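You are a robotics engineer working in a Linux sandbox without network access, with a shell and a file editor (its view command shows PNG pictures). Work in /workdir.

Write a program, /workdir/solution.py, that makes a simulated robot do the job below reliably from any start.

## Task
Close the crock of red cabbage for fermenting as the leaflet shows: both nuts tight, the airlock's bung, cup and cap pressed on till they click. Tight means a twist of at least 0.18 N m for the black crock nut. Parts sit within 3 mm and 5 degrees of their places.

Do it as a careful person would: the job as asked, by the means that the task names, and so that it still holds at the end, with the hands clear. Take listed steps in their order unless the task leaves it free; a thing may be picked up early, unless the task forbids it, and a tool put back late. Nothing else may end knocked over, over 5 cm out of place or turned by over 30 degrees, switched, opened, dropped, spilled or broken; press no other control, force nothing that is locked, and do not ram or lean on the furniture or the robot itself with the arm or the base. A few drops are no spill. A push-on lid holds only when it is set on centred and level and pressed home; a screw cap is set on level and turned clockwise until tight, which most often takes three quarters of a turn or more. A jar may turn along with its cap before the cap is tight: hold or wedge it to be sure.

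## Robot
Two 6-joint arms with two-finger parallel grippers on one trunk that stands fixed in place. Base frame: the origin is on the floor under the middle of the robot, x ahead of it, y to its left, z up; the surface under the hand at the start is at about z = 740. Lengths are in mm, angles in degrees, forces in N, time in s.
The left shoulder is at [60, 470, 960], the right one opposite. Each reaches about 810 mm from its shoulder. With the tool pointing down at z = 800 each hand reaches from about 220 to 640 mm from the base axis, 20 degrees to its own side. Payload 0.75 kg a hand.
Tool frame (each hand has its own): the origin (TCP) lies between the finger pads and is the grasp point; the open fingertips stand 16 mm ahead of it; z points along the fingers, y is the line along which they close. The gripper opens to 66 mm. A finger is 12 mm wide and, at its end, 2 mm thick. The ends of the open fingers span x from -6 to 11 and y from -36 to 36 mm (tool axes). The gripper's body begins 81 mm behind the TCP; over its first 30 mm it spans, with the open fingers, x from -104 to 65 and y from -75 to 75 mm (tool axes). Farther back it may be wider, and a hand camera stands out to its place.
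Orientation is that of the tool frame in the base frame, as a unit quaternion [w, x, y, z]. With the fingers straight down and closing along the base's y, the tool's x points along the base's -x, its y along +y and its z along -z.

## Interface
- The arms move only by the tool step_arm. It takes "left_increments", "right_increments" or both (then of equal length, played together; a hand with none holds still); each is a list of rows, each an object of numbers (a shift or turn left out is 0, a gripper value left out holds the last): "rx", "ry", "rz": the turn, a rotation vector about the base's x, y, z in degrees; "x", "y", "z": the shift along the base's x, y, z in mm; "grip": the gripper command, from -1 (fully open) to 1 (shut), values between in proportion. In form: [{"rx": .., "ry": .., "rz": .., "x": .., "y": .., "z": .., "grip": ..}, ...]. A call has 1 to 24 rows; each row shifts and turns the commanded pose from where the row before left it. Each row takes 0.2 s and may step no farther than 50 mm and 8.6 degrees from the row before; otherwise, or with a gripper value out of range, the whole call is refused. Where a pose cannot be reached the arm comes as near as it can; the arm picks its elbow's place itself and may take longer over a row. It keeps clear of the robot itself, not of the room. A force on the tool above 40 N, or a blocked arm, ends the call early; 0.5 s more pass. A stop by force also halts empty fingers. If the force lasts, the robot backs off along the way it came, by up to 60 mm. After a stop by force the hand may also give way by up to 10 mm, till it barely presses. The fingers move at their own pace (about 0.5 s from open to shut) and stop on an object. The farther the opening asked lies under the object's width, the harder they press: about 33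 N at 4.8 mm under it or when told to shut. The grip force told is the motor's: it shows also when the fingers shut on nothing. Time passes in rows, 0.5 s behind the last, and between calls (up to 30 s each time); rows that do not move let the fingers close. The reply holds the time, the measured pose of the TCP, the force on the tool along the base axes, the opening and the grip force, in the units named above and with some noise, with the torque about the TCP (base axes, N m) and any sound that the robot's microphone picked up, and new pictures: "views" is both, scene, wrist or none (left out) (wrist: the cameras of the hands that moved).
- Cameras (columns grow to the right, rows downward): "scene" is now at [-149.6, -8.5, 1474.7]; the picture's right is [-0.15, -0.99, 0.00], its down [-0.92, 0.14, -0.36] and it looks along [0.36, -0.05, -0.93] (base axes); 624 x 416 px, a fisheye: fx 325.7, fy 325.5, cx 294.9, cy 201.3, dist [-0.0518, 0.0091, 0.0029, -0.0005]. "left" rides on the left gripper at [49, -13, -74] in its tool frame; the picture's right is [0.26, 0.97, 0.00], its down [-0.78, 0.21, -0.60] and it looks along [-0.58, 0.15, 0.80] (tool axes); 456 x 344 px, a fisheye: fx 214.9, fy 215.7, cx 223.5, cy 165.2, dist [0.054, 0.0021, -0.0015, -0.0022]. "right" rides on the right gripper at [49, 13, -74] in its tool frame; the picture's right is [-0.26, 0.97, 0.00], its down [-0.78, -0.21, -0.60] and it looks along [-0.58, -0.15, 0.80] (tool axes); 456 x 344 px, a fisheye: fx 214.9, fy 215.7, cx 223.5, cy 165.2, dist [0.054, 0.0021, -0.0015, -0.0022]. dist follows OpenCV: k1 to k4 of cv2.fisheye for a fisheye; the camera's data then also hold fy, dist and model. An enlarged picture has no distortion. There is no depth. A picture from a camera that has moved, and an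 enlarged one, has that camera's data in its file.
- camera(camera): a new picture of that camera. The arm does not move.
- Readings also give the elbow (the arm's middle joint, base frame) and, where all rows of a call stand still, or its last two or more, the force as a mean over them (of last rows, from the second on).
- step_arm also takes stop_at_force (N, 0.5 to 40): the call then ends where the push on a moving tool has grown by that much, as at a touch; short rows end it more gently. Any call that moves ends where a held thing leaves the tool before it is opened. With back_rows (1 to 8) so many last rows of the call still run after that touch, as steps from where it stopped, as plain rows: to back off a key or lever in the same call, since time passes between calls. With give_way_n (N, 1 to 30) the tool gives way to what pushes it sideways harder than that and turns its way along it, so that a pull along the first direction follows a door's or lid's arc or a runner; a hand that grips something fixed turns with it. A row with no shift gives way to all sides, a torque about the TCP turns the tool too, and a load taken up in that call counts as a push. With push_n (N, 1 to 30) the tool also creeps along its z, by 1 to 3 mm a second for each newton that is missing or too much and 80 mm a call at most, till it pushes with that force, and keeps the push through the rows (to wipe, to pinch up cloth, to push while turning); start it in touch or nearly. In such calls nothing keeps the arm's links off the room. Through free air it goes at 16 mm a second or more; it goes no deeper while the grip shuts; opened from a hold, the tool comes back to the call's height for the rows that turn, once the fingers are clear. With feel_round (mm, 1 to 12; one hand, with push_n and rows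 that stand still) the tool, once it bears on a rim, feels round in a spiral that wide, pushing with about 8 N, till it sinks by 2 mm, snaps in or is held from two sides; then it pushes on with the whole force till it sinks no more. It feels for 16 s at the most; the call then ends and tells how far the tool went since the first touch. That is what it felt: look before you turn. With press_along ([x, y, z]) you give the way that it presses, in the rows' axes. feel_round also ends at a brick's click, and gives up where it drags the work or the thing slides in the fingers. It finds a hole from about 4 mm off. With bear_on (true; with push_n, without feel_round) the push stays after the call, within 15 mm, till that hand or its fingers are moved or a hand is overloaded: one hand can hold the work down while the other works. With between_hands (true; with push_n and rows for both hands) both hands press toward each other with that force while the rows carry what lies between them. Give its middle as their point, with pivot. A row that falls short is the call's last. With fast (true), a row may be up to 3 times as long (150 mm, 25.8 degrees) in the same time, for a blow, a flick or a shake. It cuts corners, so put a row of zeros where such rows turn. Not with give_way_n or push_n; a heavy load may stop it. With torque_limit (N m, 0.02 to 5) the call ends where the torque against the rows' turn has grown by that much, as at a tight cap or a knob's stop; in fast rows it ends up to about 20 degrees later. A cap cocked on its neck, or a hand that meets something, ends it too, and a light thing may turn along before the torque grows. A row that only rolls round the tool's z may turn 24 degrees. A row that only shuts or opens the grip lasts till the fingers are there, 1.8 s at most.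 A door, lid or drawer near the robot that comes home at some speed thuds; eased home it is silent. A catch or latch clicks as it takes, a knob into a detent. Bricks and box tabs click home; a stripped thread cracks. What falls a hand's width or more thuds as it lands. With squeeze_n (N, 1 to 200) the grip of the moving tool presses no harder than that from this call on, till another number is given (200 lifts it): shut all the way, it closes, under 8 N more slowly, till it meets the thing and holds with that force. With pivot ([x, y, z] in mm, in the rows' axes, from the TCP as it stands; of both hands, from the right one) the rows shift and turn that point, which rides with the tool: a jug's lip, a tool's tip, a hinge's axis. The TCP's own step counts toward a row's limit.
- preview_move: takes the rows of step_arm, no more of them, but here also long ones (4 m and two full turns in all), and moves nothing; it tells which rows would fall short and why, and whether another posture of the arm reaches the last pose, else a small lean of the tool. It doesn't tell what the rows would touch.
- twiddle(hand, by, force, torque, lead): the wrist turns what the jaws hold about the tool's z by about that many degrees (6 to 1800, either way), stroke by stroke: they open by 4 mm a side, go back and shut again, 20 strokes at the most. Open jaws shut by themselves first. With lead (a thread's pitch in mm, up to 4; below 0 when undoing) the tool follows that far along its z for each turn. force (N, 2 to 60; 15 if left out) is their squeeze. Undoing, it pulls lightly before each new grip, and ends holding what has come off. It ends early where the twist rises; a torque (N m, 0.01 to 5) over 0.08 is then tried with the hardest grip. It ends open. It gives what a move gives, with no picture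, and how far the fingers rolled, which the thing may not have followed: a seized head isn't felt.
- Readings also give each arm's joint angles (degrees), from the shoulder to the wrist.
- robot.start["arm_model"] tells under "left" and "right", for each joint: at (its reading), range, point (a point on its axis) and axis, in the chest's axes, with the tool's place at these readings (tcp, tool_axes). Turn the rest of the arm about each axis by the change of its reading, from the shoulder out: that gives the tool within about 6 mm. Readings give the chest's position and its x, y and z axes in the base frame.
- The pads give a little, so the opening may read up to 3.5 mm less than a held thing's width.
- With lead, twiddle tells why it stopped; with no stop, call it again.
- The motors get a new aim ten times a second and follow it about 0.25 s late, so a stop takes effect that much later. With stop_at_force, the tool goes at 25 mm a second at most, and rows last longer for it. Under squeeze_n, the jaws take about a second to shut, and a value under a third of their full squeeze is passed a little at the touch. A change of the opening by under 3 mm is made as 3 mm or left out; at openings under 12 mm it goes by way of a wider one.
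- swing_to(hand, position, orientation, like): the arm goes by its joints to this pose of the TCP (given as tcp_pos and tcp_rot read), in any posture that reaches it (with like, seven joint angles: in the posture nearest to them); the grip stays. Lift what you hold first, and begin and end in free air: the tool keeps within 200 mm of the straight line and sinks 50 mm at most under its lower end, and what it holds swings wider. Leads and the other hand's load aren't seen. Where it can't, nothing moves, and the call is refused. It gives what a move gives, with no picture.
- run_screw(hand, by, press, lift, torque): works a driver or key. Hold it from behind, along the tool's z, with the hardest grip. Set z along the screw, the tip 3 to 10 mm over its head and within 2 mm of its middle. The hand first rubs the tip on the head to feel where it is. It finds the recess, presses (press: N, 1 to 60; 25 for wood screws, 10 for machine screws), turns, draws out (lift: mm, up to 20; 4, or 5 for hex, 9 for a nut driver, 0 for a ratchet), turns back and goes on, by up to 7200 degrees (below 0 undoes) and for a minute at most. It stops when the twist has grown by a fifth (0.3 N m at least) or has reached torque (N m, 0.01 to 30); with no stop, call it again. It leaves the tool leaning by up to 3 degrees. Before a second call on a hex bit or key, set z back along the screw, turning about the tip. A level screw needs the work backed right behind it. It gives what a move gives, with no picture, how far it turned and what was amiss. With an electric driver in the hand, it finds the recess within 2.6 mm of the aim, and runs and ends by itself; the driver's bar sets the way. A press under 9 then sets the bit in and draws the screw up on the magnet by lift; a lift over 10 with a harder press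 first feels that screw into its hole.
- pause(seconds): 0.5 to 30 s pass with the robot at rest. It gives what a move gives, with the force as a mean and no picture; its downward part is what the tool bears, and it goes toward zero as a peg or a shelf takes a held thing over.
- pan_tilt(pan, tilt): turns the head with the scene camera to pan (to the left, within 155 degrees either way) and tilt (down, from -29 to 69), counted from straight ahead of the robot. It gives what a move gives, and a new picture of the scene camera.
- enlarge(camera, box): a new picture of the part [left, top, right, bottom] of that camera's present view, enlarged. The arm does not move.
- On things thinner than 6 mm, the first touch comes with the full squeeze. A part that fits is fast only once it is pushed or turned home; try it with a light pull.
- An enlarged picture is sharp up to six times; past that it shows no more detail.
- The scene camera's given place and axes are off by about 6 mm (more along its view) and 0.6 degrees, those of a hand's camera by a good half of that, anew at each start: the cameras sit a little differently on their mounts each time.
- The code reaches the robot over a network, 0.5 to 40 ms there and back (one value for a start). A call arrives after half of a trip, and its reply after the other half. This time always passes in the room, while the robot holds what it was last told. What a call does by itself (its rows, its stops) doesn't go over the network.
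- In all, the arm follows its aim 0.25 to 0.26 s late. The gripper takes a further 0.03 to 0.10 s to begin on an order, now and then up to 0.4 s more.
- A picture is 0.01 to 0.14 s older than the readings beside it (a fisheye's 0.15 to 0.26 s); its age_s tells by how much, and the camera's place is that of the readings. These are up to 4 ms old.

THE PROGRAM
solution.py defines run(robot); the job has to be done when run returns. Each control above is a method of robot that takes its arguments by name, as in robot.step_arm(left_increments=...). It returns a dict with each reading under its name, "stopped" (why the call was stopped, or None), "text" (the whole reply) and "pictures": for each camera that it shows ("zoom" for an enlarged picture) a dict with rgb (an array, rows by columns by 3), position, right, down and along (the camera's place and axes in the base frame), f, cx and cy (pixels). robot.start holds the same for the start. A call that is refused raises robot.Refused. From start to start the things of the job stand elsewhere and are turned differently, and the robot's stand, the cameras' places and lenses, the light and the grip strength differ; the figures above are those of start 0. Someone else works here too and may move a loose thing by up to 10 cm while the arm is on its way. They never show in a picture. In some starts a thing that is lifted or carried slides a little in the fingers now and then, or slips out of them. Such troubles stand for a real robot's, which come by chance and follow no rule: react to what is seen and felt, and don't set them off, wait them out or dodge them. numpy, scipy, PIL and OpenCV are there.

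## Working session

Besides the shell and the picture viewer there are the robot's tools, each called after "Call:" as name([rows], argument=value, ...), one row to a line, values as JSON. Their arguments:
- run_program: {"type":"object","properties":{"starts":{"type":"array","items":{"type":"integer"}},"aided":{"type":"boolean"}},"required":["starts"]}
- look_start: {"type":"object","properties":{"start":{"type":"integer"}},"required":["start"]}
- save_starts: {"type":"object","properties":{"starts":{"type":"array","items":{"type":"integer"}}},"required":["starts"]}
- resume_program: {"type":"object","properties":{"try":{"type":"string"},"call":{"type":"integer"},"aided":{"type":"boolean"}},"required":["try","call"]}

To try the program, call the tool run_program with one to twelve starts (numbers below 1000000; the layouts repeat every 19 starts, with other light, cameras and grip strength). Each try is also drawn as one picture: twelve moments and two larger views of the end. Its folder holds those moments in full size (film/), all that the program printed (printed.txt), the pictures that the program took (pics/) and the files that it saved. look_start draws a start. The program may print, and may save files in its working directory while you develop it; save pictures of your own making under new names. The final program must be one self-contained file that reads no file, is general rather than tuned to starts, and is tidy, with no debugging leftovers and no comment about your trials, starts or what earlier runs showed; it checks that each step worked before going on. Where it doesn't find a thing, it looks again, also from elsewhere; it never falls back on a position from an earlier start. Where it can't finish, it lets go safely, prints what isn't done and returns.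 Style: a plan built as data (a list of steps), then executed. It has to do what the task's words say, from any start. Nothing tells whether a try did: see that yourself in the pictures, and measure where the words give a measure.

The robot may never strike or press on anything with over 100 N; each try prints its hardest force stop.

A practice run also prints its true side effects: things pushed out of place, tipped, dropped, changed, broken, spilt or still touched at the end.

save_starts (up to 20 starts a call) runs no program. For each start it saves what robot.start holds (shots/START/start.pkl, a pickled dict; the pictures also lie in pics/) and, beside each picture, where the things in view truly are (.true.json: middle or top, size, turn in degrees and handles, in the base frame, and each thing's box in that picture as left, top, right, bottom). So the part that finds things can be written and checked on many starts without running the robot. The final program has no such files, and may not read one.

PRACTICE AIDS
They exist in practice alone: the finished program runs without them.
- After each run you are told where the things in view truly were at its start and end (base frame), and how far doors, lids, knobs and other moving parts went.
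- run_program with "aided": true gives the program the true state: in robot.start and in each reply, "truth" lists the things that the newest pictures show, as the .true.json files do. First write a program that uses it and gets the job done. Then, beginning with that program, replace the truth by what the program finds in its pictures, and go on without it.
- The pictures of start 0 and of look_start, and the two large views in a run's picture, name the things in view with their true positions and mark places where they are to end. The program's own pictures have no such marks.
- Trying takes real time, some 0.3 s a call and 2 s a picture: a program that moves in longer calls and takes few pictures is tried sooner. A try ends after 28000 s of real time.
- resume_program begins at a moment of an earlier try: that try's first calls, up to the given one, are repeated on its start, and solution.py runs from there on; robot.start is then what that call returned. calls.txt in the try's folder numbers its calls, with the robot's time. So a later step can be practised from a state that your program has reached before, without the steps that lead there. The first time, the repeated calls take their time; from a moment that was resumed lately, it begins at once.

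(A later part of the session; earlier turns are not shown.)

```bash
cd /workdir && ls -la . parts src && wc -l parts/*.py && cat parts/a_geom.py parts/b_shapes.py
```

```text
.:
total 68
drwxr-xr-x 10 agent agent 4096 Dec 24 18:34 .
drwxr-xr-x 22 root  root  4096 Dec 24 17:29 ..
-rw-r--r--  1 agent agent  872 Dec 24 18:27 dev.py
-rw-r--r--  1 agent agent  725 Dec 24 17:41 mont.py
drwxr-xr-x  2 agent agent 4096 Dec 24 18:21 old
drwxr-xr-x  2 agent agent 4096 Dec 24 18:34 parts
drwxr-xr-x  2 agent agent 4096 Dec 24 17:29 pics
drwxr-xr-x 25 agent agent 4096 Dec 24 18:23 runs
drwxr-xr-x 21 agent agent 4096 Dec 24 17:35 shots
-rw-r--r--  1 agent agent 5602 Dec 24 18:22 solution.py
drwxr-xr-x  2 agent agent 4096 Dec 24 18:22 src
drwxr-xr-x  3 agent agent 4096 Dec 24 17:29 start0
-rw-r--r--  1 agent agent  450 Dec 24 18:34 sub.py
-rw-r--r--  1 agent agent 1695 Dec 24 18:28 t1.py
-rw-r--r--  1 agent agent 1859 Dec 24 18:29 t2.py
drwxr-xr-x  2 agent agent 4096 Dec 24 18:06 tmp

parts:
total 68
drwxr-xr-x  2 agent agent  4096 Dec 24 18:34 .
drwxr-xr-x 10 agent agent  4096 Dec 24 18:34 ..
-rw-r--r--  1 agent agent  5041 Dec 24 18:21 a_geom.py
-rw-r--r--  1 agent agent 10476 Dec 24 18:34 b_shapes.py
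-rw-r--r--  1 agent agent  7874 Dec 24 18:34 c_vision.py
-rw-r--r--  1 agent agent  5824 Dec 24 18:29 d_belief.py
-rw-r--r--  1 agent agent 10293 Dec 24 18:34 e_sight.py
-rw-r--r--  1 agent agent  7008 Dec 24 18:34 f_arm.py
-rw-r--r--  1 agent agent  3153 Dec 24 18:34 g_choose.py

src:
total 52
drwxr-xr-x  2 agent agent  4096 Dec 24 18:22 .
drwxr-xr-x 10 agent agent  4096 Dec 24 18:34 ..
-rw-r--r--  1 agent agent  2492 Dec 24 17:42 e1.py
-rw-r--r--  1 agent agent  3258 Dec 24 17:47 e2.py
-rw-r--r--  1 agent agent  2039 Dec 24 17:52 e3.py
-rw-r--r--  1 agent agent  1606 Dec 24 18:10 e4.py
-rw-r--r--  1 agent agent  1394 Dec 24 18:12 e5.py
-rw-r--r--  1 agent agent   561 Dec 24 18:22 e6.py
-rw-r--r--  1 agent agent  1245 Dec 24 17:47 kin.py
-rw-r--r--  1 agent agent  2918 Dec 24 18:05 shapes.py
-rw-r--r--  1 agent agent 10602 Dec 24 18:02 vis.py
  146 parts/a_geom.py
  191 parts/b_shapes.py
  156 parts/c_vision.py
  148 parts/d_belief.py
  180 parts/e_sight.py
  154 parts/f_arm.py
   74 parts/g_choose.py
 1049 total
"""Closes the crock of red cabbage as its leaflet shows.

Known shapes are fitted to the edges in the pictures. One Kalman filter holds where the things are and how far
the arms and cameras truly lie from their readings. Lengths are in mm, angles in degrees, forces in N.
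"""
from collections import namedtuple
from itertools import product

import cv2
import numpy as np
from numpy.linalg import inv, norm
from scipy.spatial import ConvexHull
from scipy.spatial.transform import Rotation

TABLE = 740.0
SIDES = {'left': 1, 'right': -1}


class Trouble(Exception):
    """A step went wrong in a way that another try may mend."""


# ---------------------------------------------------------------- Poses (4 x 4 matrices)

def unit(v):
    return v / np.maximum(norm(v, axis=-1, keepdims=True), 1e-12)


def pose(R=np.eye(3), p=(0, 0, 0)):
    T = np.eye(4)
    T[:3, :3], T[:3, 3] = R, p
    return T


def shift(x=0., y=0., z=0.):
    return pose(p=(x, y, z))


def turn(axis, angle):
    c, s = np.cos(np.radians(angle)), np.sin(np.radians(angle))
    i, j = {'x': (1, 2), 'y': (2, 0), 'z': (0, 1)}[axis]
    T = np.eye(4)
    T[i, i], T[i, j], T[j, i], T[j, j] = c, -s, s, c
    return T


def carry(T, X):
    return np.asarray(X, float) @ T[:3, :3].T + T[:3, 3]


def nudge(d):
    """The motion with shift d[:3] and rotation vector d[3:]."""
    return pose(cv2.Rodrigues(np.radians(d[3:6]))[0], d[:3])


def difference(A, B):
    """Shift and rotation vector from A to B, in the base's axes."""
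    return np.r_[B[:3, 3] - A[:3, 3], Rotation.from_matrix(B[:3, :3] @ A[:3, :3].T).as_rotvec(degrees=True)]


def between(A, B, share):
    d = difference(A, B) * share
    return pose(nudge(d)[:3, :3] @ A[:3, :3], A[:3, 3] + d[:3])


def passed_on(T):
    """Maps a nudge of a frame to the nudge of another frame that rides on it at T."""
    back = T[:3, :3].T
    return np.block([[back, back @ np.radians(np.cross(np.eye(3), T[:3, 3]).T)], [np.zeros((3, 3)), back]])


def angle(a, b):
    return np.degrees(np.arccos(np.clip(unit(np.asarray(a, float)) @ unit(np.asarray(b, float)), -1, 1)))


def heading(v):
    return np.degrees(np.arctan2(v[1], v[0]))


def pointing(azimuth, lean):
    """The tool pointing down, then leant so that its fingers point toward the azimuth."""
    return turn('z', azimuth) @ turn('y', 180 - lean)


# ---------------------------------------------------------------- The arm's six joints

LINKS = (('z', (0, 0, 0), 0), ('y', (0, 0, 0), 0), ('y', (59.55, 0, 300), -90),
         ('x', (300, 0, 0), 0), ('y', (0, 0, 0), 0), ('x', (0, 0, 0), 0))
FLANGE = shift(x=200) @ turn('y', 90)
MASSES = ((1, 0.79, (42, 0, 210)), (2, 0.32, (105, 0, 0)), (3, 0.41, (-50, 0, 0)), (4, 0.12, (47, 0, 0)),
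          (5, 0.68, (108, 0, 22)))


def shoulder(side):
    return np.array([60., 470 * SIDES[side], 960])


def links(side, q):
    frames = [shift(*shoulder(side))]
    for (axis, offset, zero), value in zip(LINKS, q):
        frames.append(frames[-1] @ shift(*offset) @ turn(axis, value + zero))
    return frames[1:]


def forward(side, q):
    return links(side, q)[-1] @ FLANGE


def rates(frames, point):
    """How a point of the hand shifts and turns for a degree of each joint (6 x 6, base axes)."""
    axes = np.array([T[:3, 'xyz'.index(link[0])] for T, link in zip(frames, LINKS)])
    return np.c_[np.radians(np.cross(axes, point - np.array([T[:3, 3] for T in frames]))), axes].T


def weight_torques(frames, load):
    torques = np.zeros(6)
    for last, mass, centre in MASSES + ((5, load, (205, 0, 0)),):
        torques[:last + 1] -= 0.562 * mass * rates(frames, carry(frames[last], centre))[2, :last + 1]
    return torques


def joints(side, T):
    """The joint angles for one tool pose or many, elbow up; an elbow of 11.2 is stretched out."""
    R, upper, crook = T[..., :3, :3], np.hypot(59.55, 300), np.arctan2(59.55, 300)
    w = T[..., :3, 3] - 200 * R[..., 2] - shoulder(side)
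    waist, far = np.arctan2(w[..., 1], w[..., 0]), np.clip(norm(w, axis=-1), 10, upper + 300 - 1e-6)
    rise = np.arcsin(w[..., 2] / norm(w, axis=-1)) + np.arccos((upper ** 2 + far ** 2 - 300 ** 2) / (2 * upper * far))
    lift = np.pi / 2 - crook - rise
    elbow = np.pi + crook - np.arccos((upper ** 2 + 300 ** 2 - far ** 2) / (600 * upper))
    forearm = Rotation.from_euler('ZY', np.stack([waist, lift + elbow - np.pi / 2], -1)).as_matrix()
    M = forearm.swapaxes(-1, -2) @ R @ FLANGE[:3, :3].T
    return np.degrees(np.stack([waist, lift, elbow, np.arctan2(M[..., 1, 0], -M[..., 2, 0]),
                                np.arccos(np.clip(M[..., 0, 0], -1, 1)), np.arctan2(M[..., 0, 1], M[..., 0, 2])], -1))


LOWEST = np.array([-100, -70, 27, -125, 14, -160])
HIGHEST = np.array([100, 66, 160, 125, 118, 160])
EASY = np.array([20, 15, 25, 50, 20, 50])


def strain(q):
    """0 for an easy posture, growing toward the joints' limits, infinite past them."""
    room = np.minimum(q - LOWEST, HIGHEST - q) / EASY
    return np.where(room.min(-1) < 0, np.inf, (np.maximum(1 - room, 0) ** 2).sum(-1))


# ---------------------------------------------------------------- Shapes

# How a material stands out from what lies behind it, in (log brightness, red - green, blue - green).
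ANY, WHITE, BLACK, RED, BLUE, WOOD, STONE = range(7)
CONTRAST = np.array([[0, 0, 0], [1.2, 0, 2], [-1.3, 0, 0], [0, 2.5, 0], [0, -1.8, 2.2], [0.25, 4, -1.5], [0, 4, 4]])


def circle(count, phase=0.):
    a = np.linspace(0, 2 * np.pi, count, endpoint=False) + phase
    return np.c_[np.cos(a), np.sin(a), 0 * a]


def along(a, b, step):
    return np.linspace(a, b, int(np.ceil(norm(b - a) / step)) + 1)


class Lathe:
    """A turned body. The profile (r, z) runs outward, up and inward again; creases are corners seen face on."""

    def __init__(self, profile, look=None, creases=(), at=(0, 0), solid=True):
        self.v, self.at = np.array(profile, float), np.array([*at, 0.])
        self.look, self.creases, self.solid = look, creases, solid
        self.d = np.diff(self.v, axis=0)
        self.n = unit(self.d)[:, ::-1] * [1, -1]

    def points(self, step):
        rings = np.concatenate([along(a, b, step)[1:] for a, b in zip(self.v, self.v[1:]) if norm(b - a) > 1.2])
        return np.concatenate([circle(int(6.3 * r / step) + 4, z) * r + [0, 0, z] for r, z in rings]) + self.at

    def edges(self, eye, step):
        """Yields the points, tangents, normals and looks of the edges that face the eye."""
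        eye = eye - self.at
        for i in range(1, len(self.v) - 1):
            (r, z), n0, n1 = self.v[i], self.n[i - 1], self.n[i]
            out = circle(int(np.clip(6.3 * r / step, 20, 200)), i)
            X, T = out * r + [0, 0, z], out[:, [1, 0, 2]] * [-1, 1, 0]
            N0, N1 = out * n0[0] + [0, 0, n0[1]], out * n1[0] + [0, 0, n1[1]]
            seen0, seen1 = (N0 * (eye - X)).sum(1) > 0, (N1 * (eye - X)).sum(1) > 0
            if n0[0] * n1[1] - n0[1] * n1[0] > 0:
                k = seen0 != seen1
                yield X[k] + self.at, T[k], (N0 + N1)[k], self.look
            if i in self.creases:
                k = seen0 & seen1
                yield X[k] + self.at, T[k], (N0 + N1)[k], ANY
        for (r, z), d, n in zip(self.v, self.d, self.n):
            if n[0] < 0.7 or d[1] < 2.5:
                continue
            grazing = (r - n[1] * (eye[2] - z) / n[0]) / max(np.hypot(*eye[:2]), 1e-6)
            if abs(grazing) < 0.98:
                count = max(1, int(d[1] / step))
                t = (np.arange(count)[:, None] + 0.5) / count
                for a in np.arctan2(eye[1], eye[0]) + np.arccos(grazing) * np.array([1, -1]):
                    out = np.array([np.cos(a), np.sin(a), 0])
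                    T = out * d[0] + [0, 0, d[1]]
                    yield (out * r + [0, 0, z] + t * T + self.at, unit(T) + 0 * t,
                           out * n[0] + [0, 0, n[1]] + 0 * t, self.look)

    def hides(self, X, eye):
        hit = np.zeros(len(X), bool)
        if not self.solid:
            return hit
        D, far, X = unit(eye - X), norm(eye - X, axis=1)[:, None], X - self.at
        dd, xd, xx = [(a[:, :2] * b[:, :2]).sum(1)[:, None] for a, b in ((D, D), (X, D), (X, X))]
        rise = np.where(self.d[:, 1] == 0, 1e-4, self.d[:, 1])
        r0, r1 = self.v[:-1, 0] + self.d[:, 0] / rise * (X[:, 2:] - self.v[:-1, 1]), self.d[:, 0] / rise * D[:, 2:]
        a, b, c = dd - r1 * r1 + 1e-12, xd - r0 * r1, xx - r0 * r0
        square = b * b - a * c
        for sign in (1, -1):
            t = (-b + sign * np.sqrt(np.maximum(square, 0))) / a
            share = (X[:, 2:] + t * D[:, 2:] - self.v[:-1, 1]) / rise
            hit |= ((square > 0) & (t > 0.5) & (t < far) & (share > 0) & (share < 1)).any(1)
        return hit


class Block:
    """A convex body, given by its corners. Its edges count only beyond a radius."""
    solid = True

    def __init__(self, corners, look=None, beyond=0):
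        self.v, self.look, self.beyond = np.array(corners, float), look, beyond
        hull = ConvexHull(self.v)
        self.planes = np.unique(hull.equations.round(6), axis=0)
        self.faces, self.sides = hull.simplices, []
        for f, near in enumerate(hull.neighbors):
            for g in near[near > f]:
                n0, n1 = hull.equations[f, :3], hull.equations[g, :3]
                if n0 @ n1 < 0.99999:
                    i, j = set(hull.simplices[f]) & set(hull.simplices[g])
                    self.sides.append((self.v[i], self.v[j], n0, n1))

    def points(self, step):
        X = np.concatenate([along(p, q, step / 2) for a, b, c in self.v[self.faces]
                            for p, q in np.linspace([a, a], [b, c], int(2 * np.ptp(self.v, axis=0).max() / step) + 2)])
        return np.r_[self.v, X[np.unique((X / step).round(), axis=0, return_index=True)[1]]]

    def distance(self, X):
        return (X @ self.planes[:, :3].T + self.planes[:, 3]).max(-1)

    def edges(self, eye, step):
        for a, b, n0, n1 in self.sides:
            count = int(norm(b - a) / step)
            if count and (n0 @ (eye - a) > 0) != (n1 @ (eye - a) > 0):
                X = a + (np.arange(count)[:, None] + 0.5) / count * (b - a)
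                X = X[norm(X[:, :2], axis=1) >= self.beyond]
                yield X, unit(b - a) + 0 * X, n0 + n1 + 0 * X, self.look

    def hides(self, X, eye):
        gap, rate = X @ self.planes[:, :3].T + self.planes[:, 3], unit(eye - X) @ self.planes[:, :3].T
        t = -gap / np.where(np.abs(rate) < 1e-9, 1e-9, rate)
        enter, leave = np.where(rate < 0, t, 0).max(1), np.where(rate >= 0, t, 1e9).min(1)
        return (leave > enter + 0.05) & (leave > 0.5) & (enter < norm(eye - X, axis=1))


def box(x, y, z, look=None, beyond=0):
    return Block(list(product(x, y, z)), look, beyond)


def ring(inner, outer, height, chamfer):
    return [(inner, 0), (outer - chamfer, 0), (outer, chamfer), (outer, height - chamfer),
            (outer - chamfer, height), (inner, height), (inner, 0), (inner + 0.1, 0)]


def fingers(width):
    """Both fingers at this opening, in the tool's frame: tip, shank and foot of each."""
    def section(z, sign):
        t = (16 - z) / 61
        return list(product((-1.85 - 21.8 * t, 8.1 + 11.9 * t),
                            sign * (width / 2 + np.array([6 * t, 1.7 + 27.3 * t])), [z]))
    return [body for sign in (1, -1) for body in (
        Block(section(16, sign) + section(-16, sign), BLACK), Block(section(-15, sign) + section(-47, sign)),
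        box((-24, 30), sign * (width / 2 + np.array([5, 30])), (-84, -46)))]


HAND_BODY = [box((-26, 32), (-76, 76), (-114, -81)), box((-105, -55), (-23, 23), (-140, -90)),
             box((-60, 25), (-25, 25), (-145, -110)), box((30, 63), (-25, 25), (-92, -62)),
             box((-24, 24), (-30, 30), (-230, -140))]
FOREARM = box((0, 300), (-32, 32), (-28, 28))
ROBOT_DECK = box((-300, 180), (-640, 640), (TABLE, 836))

# mark: colour against the table's (log brightness, red - green, blue - green), inner and outer radius and height of a telling patch.
# period: the turn that changes nothing (0: any). rests: the tilts at which it may lie.
# A grip has a width, a depth between the fingertips, heights to choose from, and a distance from the axis.
Grip = namedtuple('Grip', 'width depth heights offset squeeze', defaults=(0, 200))
Kind = namedtuple('Kind', 'shape mark grip mass period rests', defaults=(None, 0.01, 0, (0,)))
STUD = 95.2
KINDS = {
    'leaflet': Kind(
        [Block([(x, y + t, z) for x, (y, z), t in product((-210, 210), ((-97, 76), (51, 333.5)), (0, 1))], WHITE),
         box((-186, 186), (-106, 60), (0, 68))],
        ((0.75, 0.17, 0.17), 0, 170, 200), period=360),
    'crock': Kind(
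        [Lathe([(0, 0), (70, 0), (73, 3), (73, 92.5)]),
         Lathe([(72, 92.5), (77.9, 92.5), (78.1, 92.8), (78.1, 100.5), (77.9, 100.7), (64.7, 100.7), (64.7, 106.2),
                (64.2, 106.7), (61.1, 106.7), (61.05, 106.6), (61.05, 90), (61.05, 50), (0, 50)], WHITE, (10,)),
         *[box((s * 68, s * 106), (-8.5, 8.5), (76.8, 87.5), ANY, 79) for s in (1, -1)],
         *[Lathe([(3, 87.5), (3, 131.2), (1.8, 132.7), (0, 132.7)], ANY, at=(s * STUD, 0)) for s in (1, -1)]],
        ((0.54, 0.21, 0.05), 61, 78, 102), period=180),
    'lid': Kind(
        [Lathe([(12.2, 0), (76.55, 0), (78, 1.45), (78, 9.55), (76.55, 11), (22.9, 11)], WOOD),
         Lathe([(22.9, 11), (22.9, 27.25), (22.15, 28), (12.2, 28), (12.2, 0)], ANY, (3,)),
         *[box((s * 70, s * 110), (-13.9, 13.9), (0, 10), WOOD, 79) for s in (1, -1)],
         *[Lathe([(6, 10.05), (3.9, 10.05), (3.9, 0)], ANY, (1,), (s * STUD, 0), False) for s in (1, -1)]],
        ((0.2, 0.37, -0.2), 0, 78, 10), Grip(46, 7, (21,)), 0.15, 180),
    'press': Kind(
        [Lathe(ring(0, 58, 5.07, 0.5)[:6], WHITE), Lathe([(8.9, 5.07), (8.9, 40), (6.9, 42), (0, 42)], ANY)],
        ((0.58, 0.17, 0.16), 0, 58, 5), Grip(18, 10, (28,)), 0.06),
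    'gasket': Kind([Lathe(ring(67, 76.9, 8.6, 0.5), RED)], ((-0.25, 0.9, -0.54), 66, 78, 6), Grip(10, 3, (7,), 72), 0.04),
    'weight': Kind([Lathe(ring(10.7, 27, 24, 1.8)[:7], STONE)], ((0.08, 0.18, 0.17), 0, 30, 16), Grip(54, 8, (14,)), 0.12,
                   rests=(0, 90)),
    'cap': Kind([Lathe([(0, 0), (23, 0), (23, 19), (21, 21), (0, 21)], RED)], ((-0.43, 1.47, 0), 0, 25, 14),
                Grip(46, 7, (12,)), rests=(0, 90)),
    'bung': Kind(
        [Lathe([(5.3, 0), (10.05, 0), (10.4, 0.35), (10.4, 13.1), (16.6, 13.1), (17, 13.5), (17, 23.6), (16.6, 24),
                (5.3, 24), (5.3, 0)], BLUE, (8,))],
        ((-0.09, -0.42, 0.64), 0, 18, 18), Grip(34, 6, (19,)), rests=(0, 64, 180)),
    'nut': Kind(
        [Lathe([(2.9, 0), (8.7, 0), (8.7, 5.9), (13.7, 5.9), (14.7, 6.9), (14.7, 17), (13.7, 18), (2.9, 18),
                (2.9, 0)], BLACK, (7,))],
        ((-0.8, 0.21, 0.19), 0, 16, 13), Grip(29.5, 6, (12,)), rests=(0, 90, 180)),
    'float': Kind([Lathe([(0, 0), (11, 0), (11, 35.5), (8.5, 38), (0, 38)], WHITE)], ((0.52, 0.16, 0.16), 0, 15, 20),
                  Grip(22, 5, (33,)), rests=(0, 90)),
    'cup': Kind(
        [Lathe([(0, 0), (4, 0), (5, 1), (5, 16), (18.9, 16), (18.9, 52.4), (22, 52.4), (22, 54.4), (18.7, 54.4),
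                (18.7, 62), (17, 62), (17, 19), (0, 19)], WHITE)],
        ((0.5, 0.11, 0.2), 0, 25, 28), Grip(38, 7, (38, 28)), rests=(0, 88, 180)),
    'holder': Kind([box((-24, 24), (-24, 24), (0, 21), WOOD),
                    Lathe([(8, 21.05), (5.8, 21.05), (5.8, 5)], ANY, (1,), solid=False)],
                   ((0.2, 0.37, -0.2), 0, 28, 14), period=90),
}
```

```bash
cd /workdir && cat parts/c_vision.py parts/d_belief.py
```

```text
# ---------------------------------------------------------------- Fitting shapes to pictures

def features(rgb):
    total = rgb.sum(-1) + 30
    return np.stack([np.log(total), (rgb[..., 0] - rgb[..., 1]) / total, (rgb[..., 2] - rgb[..., 1]) / total], -1)


def strength(change, look):
    """How much a change of features, from outside to inside, looks like an edge of that material."""
    signed = (change * CONTRAST[look][:, None]).sum(-1)
    return np.where((look == ANY)[:, None], norm(change * [0.9, 2.5, 2.5], axis=-1), np.maximum(signed, 0))


def camera_pose(data):
    axes = np.array([data['right'], data['down'], data['along']]).T
    return pose(Rotation.from_matrix(axes).as_matrix(), data['position'])


def fisheye_pixel(lens, X):
    off = np.arctan2(norm(X[:, :2], axis=1), X[:, 2])[:, None]
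    bent = off * (1 + lens['dist'][0] * off ** 2 + lens['dist'][1] * off ** 4)
    return unit(X[:, :2]) * bent * lens['f'] + [lens['cx'], lens['cy']]


class Picture:
    """An enlarged picture; T is the camera's pose as the robot tells it."""

    def __init__(self, data):
        self.rgb, self.T = np.asarray(data['rgb'], np.float32), camera_pose(data)
        self.f, self.c = data['f'], np.array([data['cx'], data['cy']]) - 0.5
        self.size, self.slopes = np.array(self.rgb.shape[1::-1]), {}

    def slope(self, blur):
        if blur not in self.slopes:
            F = cv2.GaussianBlur(features(cv2.GaussianBlur(self.rgb, (0, 0), 0.8)), (0, 0), blur)
            self.slopes[blur] = [2.5 * blur * np.gradient(F, axis=k) for k in (1, 0)]
        return self.slopes[blur]

    def pixel(self, X):
        return X[..., :2] / np.maximum(X[..., 2:], 1e-3) * self.f + self.c

    def shows(self, uv):
        return ((uv > 3) & (uv < self.size - 4)).all(-1)

    def sample(self, uv, image=None):
        uv = np.clip(uv, -9, 9999).astype(np.float32)
        return cv2.remap(self.rgb if image is None else image, uv[..., 0], uv[..., 1], cv2.INTER_LINEAR,
                         borderMode=cv2.BORDER_REPLICATE)


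class Outline:
    """The edge points of a shape that a picture should show; `where` is the shape's pose in the camera."""

    def __init__(self, pic, shape, where, others):
        eye = inv(where)[:3, 3]
        step = np.clip(7 * norm(eye) / pic.f, 0.8, 12)
        found = [e for body in shape if body.look is not None for e in body.edges(eye, step)]
        X, T, N = [np.concatenate([e[i] for e in found] + [np.zeros((0, 3))]) for i in range(3)]
        look = np.concatenate([np.full(len(e[0]), e[3]) for e in found] + [np.zeros(0, int)])
        out = unit(np.cross(T, eye - X))
        out *= np.sign((out * N).sum(1, keepdims=True) + 1e-9)
        P = carry(where, X)
        keep = (P[:, 2] > 15) & pic.shows(pic.pixel(P))
        for body in shape:
            keep[keep] = ~body.hides((X + 0.12 * out)[keep], eye)
        for other, at in others:
            back = inv(at)
            for body in other:
                keep[keep] = ~body.hides(carry(back @ where, (X + 0.3 * out)[keep]), back[:3, 3])
        beyond = (X + 0.7 * out + 300 * unit(X + 0.7 * out - eye))[keep]
        inner = np.any([body.hides(beyond, eye) for body in shape], 0)
        self.pic, self.X, self.uv = pic, X[keep], pic.pixel(P[keep])
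        self.look, self.worth = np.where(inner, ANY, look[keep]), np.where(inner | (look[keep] == ANY), 0.3, 1)
        self.t = unit(pic.pixel(carry(where, (X + 0.05 * T)[keep])) - self.uv)
        self.n = self.t[:, ::-1] * [1, -1]
        self.n *= np.sign(((pic.pixel(carry(where, (X + 0.05 * out)[keep])) - self.uv) * self.n).sum(1, keepdims=True))

    def moved(self, where):
        """How far each point moves across its edge (pixels) when the shape stands at `where`."""
        return ((self.pic.pixel(carry(where, self.X)) - self.uv) * self.n).sum(1)

    def rates(self, where):
        return np.array([self.moved(where @ nudge(d)) - self.moved(where) for d in np.eye(6) * 0.01]).T / 0.01

    def score(self, where, nudges, blur):
        """For each of many nudges, how well the edge points would lie on edges."""
        k = np.linspace(0, len(self.X) - 1, min(110, len(self.X))).astype(int)
        R = where[:3, :3] @ Rotation.from_rotvec(nudges[:, 3:], degrees=True).as_matrix()
        uv = self.pic.pixel(self.X[k] @ R.swapaxes(1, 2) + carry(where, nudges[:, :3])[:, None]).swapaxes(0, 1)
        gx, gy = [self.pic.sample(uv, g) for g in self.pic.slope(blur)]
        power = strength(-gx * self.n[k, :1, None] - gy * self.n[k, 1:, None], self.look[k])
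        return np.average(np.where(self.pic.shows(uv), power / (power + 0.3), 0.15), 0, self.worth[k])

    def search(self, reach):
        """Finds, across each edge point, up to three likely edges within `reach` pixels."""
        s = np.arange(-reach - 3, reach + 4)
        line = self.uv[:, None] + s[:, None] * self.n[:, None]
        rgb = sum(self.pic.sample(line + k * self.t[:, None]) for k in (-2, -0.7, 0.7, 2)) / 4
        F = features(rgb)
        power = strength(F[:, :-4] + F[:, 1:-3] - F[:, 3:-1] - F[:, 4:], self.look) / 2
        sharp = norm(rgb[:, :-4] + 2 * rgb[:, 1:-3] - 2 * rgb[:, 3:-1] - rgb[:, 4:], axis=-1)
        sharp = np.where((self.look == STONE)[:, None], 400 * power, sharp)
        a, b, c = sharp[:, :-2], sharp[:, 1:-1], sharp[:, 2:]
        power = np.where((b > a) & (b >= c) & (b > 12), power[:, 1:-1], 0)
        best = np.argsort(-power, 1)[:, :3]
        rows = np.arange(len(best))[:, None]
        self.offset = (s[3:-3] + (a - c) / np.minimum(2 * (a - 2 * b + c), -1e-6))[rows, best]
        self.trust = np.clip((power[rows, best] - 0.04) / 0.2, 0, 1)

    def match(self, where, slack):
        """The misses (pixels) to the likeliest edges, and their weights."""
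        miss = self.offset - self.moved(where)[:, None]
        weight = self.trust / (1 + (miss / slack) ** 2) ** 2
        rows, best = np.arange(len(miss)), weight.argmax(1)
        return miss[rows, best], weight[rows, best]


Fit = namedtuple('Fit', 'quality nudge info outline')
NO_FIT = Fit(0., np.zeros(6), np.zeros((6, 6)), None)
FEWEST_POINTS = 14


def rough_fit(outline, where, S):
    """A random search, ever finer, for the nudge within the covariance S that puts the outline on edges."""
    A = outline.rates(where)
    spread = np.sqrt(((A @ S) * A).sum(1).max())
    size = np.ptp(outline.uv, axis=0).max()
    draw, root = np.random.default_rng(0), np.linalg.cholesky(S)
    seeds, scale, count = np.zeros((1, 6)), 1.3, int(np.clip(spread ** 2 * 8, 300, 3000))
    while spread * scale > 2:
        blur = float(np.clip(np.round(min(spread * scale / 3, size / 12)), 1.5, 7))
        tried = np.r_[seeds, np.repeat(seeds, count, 0) + draw.normal(size=(len(seeds) * count, 6)) * scale]
        score = outline.score(where, tried @ root.T, blur) - 0.002 * (tried ** 2).sum(1)
        seeds, scale, count = tried[np.argsort(-score)[:8]], scale * 0.4, 45
    return root @ seeds[0]


def fit_shape(pic, shape, where, S, others=()):
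    """Fits a shape whose pose in the camera is `where`, with covariance S. The quality runs from 0 to 1."""
    outline = Outline(pic, shape, where, others)
    if len(outline.X) < FEWEST_POINTS:
        return NO_FIT
    y, prior = rough_fit(outline, where, S), inv(S)
    for reach, slacks in ((9, (5, 3.5, 2.5)), (5, (2.5, 1.8, 1.5, 1.5))):
        outline = Outline(pic, shape, where @ nudge(y), others)
        if len(outline.X) < FEWEST_POINTS:
            return NO_FIT
        outline.search(reach)
        A = outline.rates(where @ nudge(y))
        for slack in slacks:
            miss, weight = outline.match(where @ nudge(y), slack)
            info = A.T @ (A * weight[:, None])
            y = y + np.linalg.solve(info + prior, A.T @ (weight * miss) - prior @ y)
    return Fit(weight @ outline.worth / (outline.worth.sum() + 3), y, info, outline)


# ---------------------------------------------------------------- What is believed, and how surely

class Belief:
    """The joint covariance of all frames' errors. Each frame takes up its own corrections."""

    def __init__(self):
        self.P, self.frames = np.zeros((0, 0)), []

    def enter(self, frame, sigma):
        frame.belief, frame.index = self, len(self.P) + np.arange(len(sigma))
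        self.P = np.pad(self.P, (0, len(sigma)))
        self.P[frame.index, frame.index] = np.square(sigma)
        self.frames.append(frame)

    def fade(self, index, kept, added):
        self.P[index] *= kept
        self.P[:, index] *= kept
        self.P[np.ix_(index, index)] += added

    def correct(self, H, S, y, info):
        """Takes in that H x, of covariance S, is best put at y, given news of the weight `info`."""
        cross = self.P @ H.T
        step = cross @ np.linalg.solve(S, y)
        self.P -= cross @ info @ np.linalg.solve(np.eye(6) + S @ info, cross.T)
        self.P = (self.P + self.P.T) / 2
        for frame in self.frames:
            frame.absorb(step[frame.index])


class Frame:
    """A pose on a parent frame, or in the room."""

    def __init__(self, belief, local, sigma, parent=None):
        self.local, self.parent = local, parent
        belief.enter(self, sigma)

    @property
    def T(self):
        return self.local if self.parent is None else self.parent.T @ self.local

    def absorb(self, step):
        self.local = self.local @ nudge(step)

    def jacobian(self):
        J = np.zeros((6, len(self.belief.P)))
        J[:, self.index] = np.eye(6)
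        return J if self.parent is None else J + passed_on(self.local) @ self.parent.jacobian()

    def seen_from(self, other):
        """This frame's pose in the other, and how that hangs on the errors."""
        if other is None:
            return self.T, self.jacobian()
        local = inv(other.T) @ self.T
        return local, self.jacobian() - passed_on(local) @ other.jacobian()

    def attach(self, parent):
        self.local, J = self.seen_from(parent)
        self.parent, P = parent, self.belief.P
        P[self.index] = J @ P
        P[:, self.index] = P @ J.T

    def doubt(self, sigma):
        """The covariance, in this frame's axes, of shifts and turns with these spreads about the base's axes."""
        R = np.kron(np.eye(2), self.T[:3, :3])
        return R.T @ np.diag(np.square(sigma)) @ R

    def loosen(self, sigma):
        self.belief.fade(self.index, 1, self.doubt(sigma))

    def put(self, local, sigma, parent=None):
        self.local, self.parent = local, parent
        self.belief.fade(self.index, 0, self.doubt(sigma))


class HandFrame:
    """Where a hand truly is, given its readings."""
    SPREAD = np.r_[1, 1, 1, 3, 3, 4,                # the joints' offsets
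                   0, 0.2, 0.3, 1, 1, 0,            # their sag, for each N m
                   [0.004] * 6,                     # the scale of their readings
                   1.5, 1.5, 1.5, 0.2, 0.2, 0.2,    # the place of the shoulder
                   0.8, 0.8, 0.8, 0.2, 0.2, 0.2]    # a rest that changes along the way
    MIDDLE = np.array([0, 30, 70, 0, 60, 0])

    def __init__(self, belief, side, read):
        self.side, self.read, self.load, self.errors = side, read, 0., np.zeros(30)
        belief.enter(self, self.SPREAD)
        self.absorb(0)

    def chain(self, read):
        q = joints(self.side, read)
        terms = np.array([np.ones(6), weight_torques(links(self.side, q), self.load), q - self.MIDDLE])
        at = shift(*shoulder(self.side))
        base = at @ nudge(self.errors[18:24]) @ inv(at)
        return [base @ T for T in links(self.side, q + (terms * self.errors[:18].reshape(3, 6)).sum(0))], terms

    def true(self, read):
        return self.chain(read)[0][-1] @ FLANGE @ nudge(self.errors[24:])

    def reading_for(self, T):
        read = T @ inv(self.T) @ self.read
        for _ in range(3):
            read = read @ inv(self.true(read)) @ T
        return read

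    def absorb(self, step):
        self.errors = self.errors + step
        self.T = self.true(self.read)

    def take_reading(self, read):
        d = difference(self.read, read)
        kept = np.exp(-(norm(d[:3]) + 3 * norm(d[3:])) / 200)
        self.belief.fade(self.index[24:], kept, np.diag((1 - kept ** 2) * self.SPREAD[24:] ** 2))
        self.read = read
        self.absorb(np.r_[np.zeros(24), (kept - 1) * self.errors[24:]])

    def jacobian(self):
        frames, terms = self.chain(self.read)
        by_joint = np.kron(np.eye(2), self.T[:3, :3].T) @ rates(frames, self.T[:3, 3])
        J = np.zeros((6, len(self.belief.P)))
        J[:, self.index] = np.hstack([by_joint * t for t in terms]
                                     + [passed_on(shift(*-shoulder(self.side)) @ self.T), np.eye(6)])
        return J


class Thing(Frame):
    def __init__(self, belief, name, kind):
        super().__init__(belief, np.eye(4), np.zeros(6))
        self.name, self.kind, self.known = name, kind, False
        step = np.clip(max(np.abs(body.v).max() for body in kind.shape) / 16, 4, 20)
        self.cloud = np.concatenate([body.points(step) for body in kind.shape if body.solid])
        self.middle = np.array([0, 0, self.cloud[:, 2].max() / 2])
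        self.radius = norm(self.cloud - self.middle, axis=1).max()

    @property
    def centre(self):
        return carry(self.T, self.middle)

    @property
    def tilt(self):
        return angle(self.T[:3, 2], (0, 0, 1))

    def resting(self, xy, tilt=0, yaw=0):
        """Its pose on the table, with its middle over xy."""
        T = turn('z', yaw) @ turn('y', tilt) @ shift(*-self.middle)
        low = min(carry(T, self.cloud)[:, 2].min(), carry(T, [0, 0, 0])[2])
        return shift(*xy[:2], TABLE - low) @ T
```

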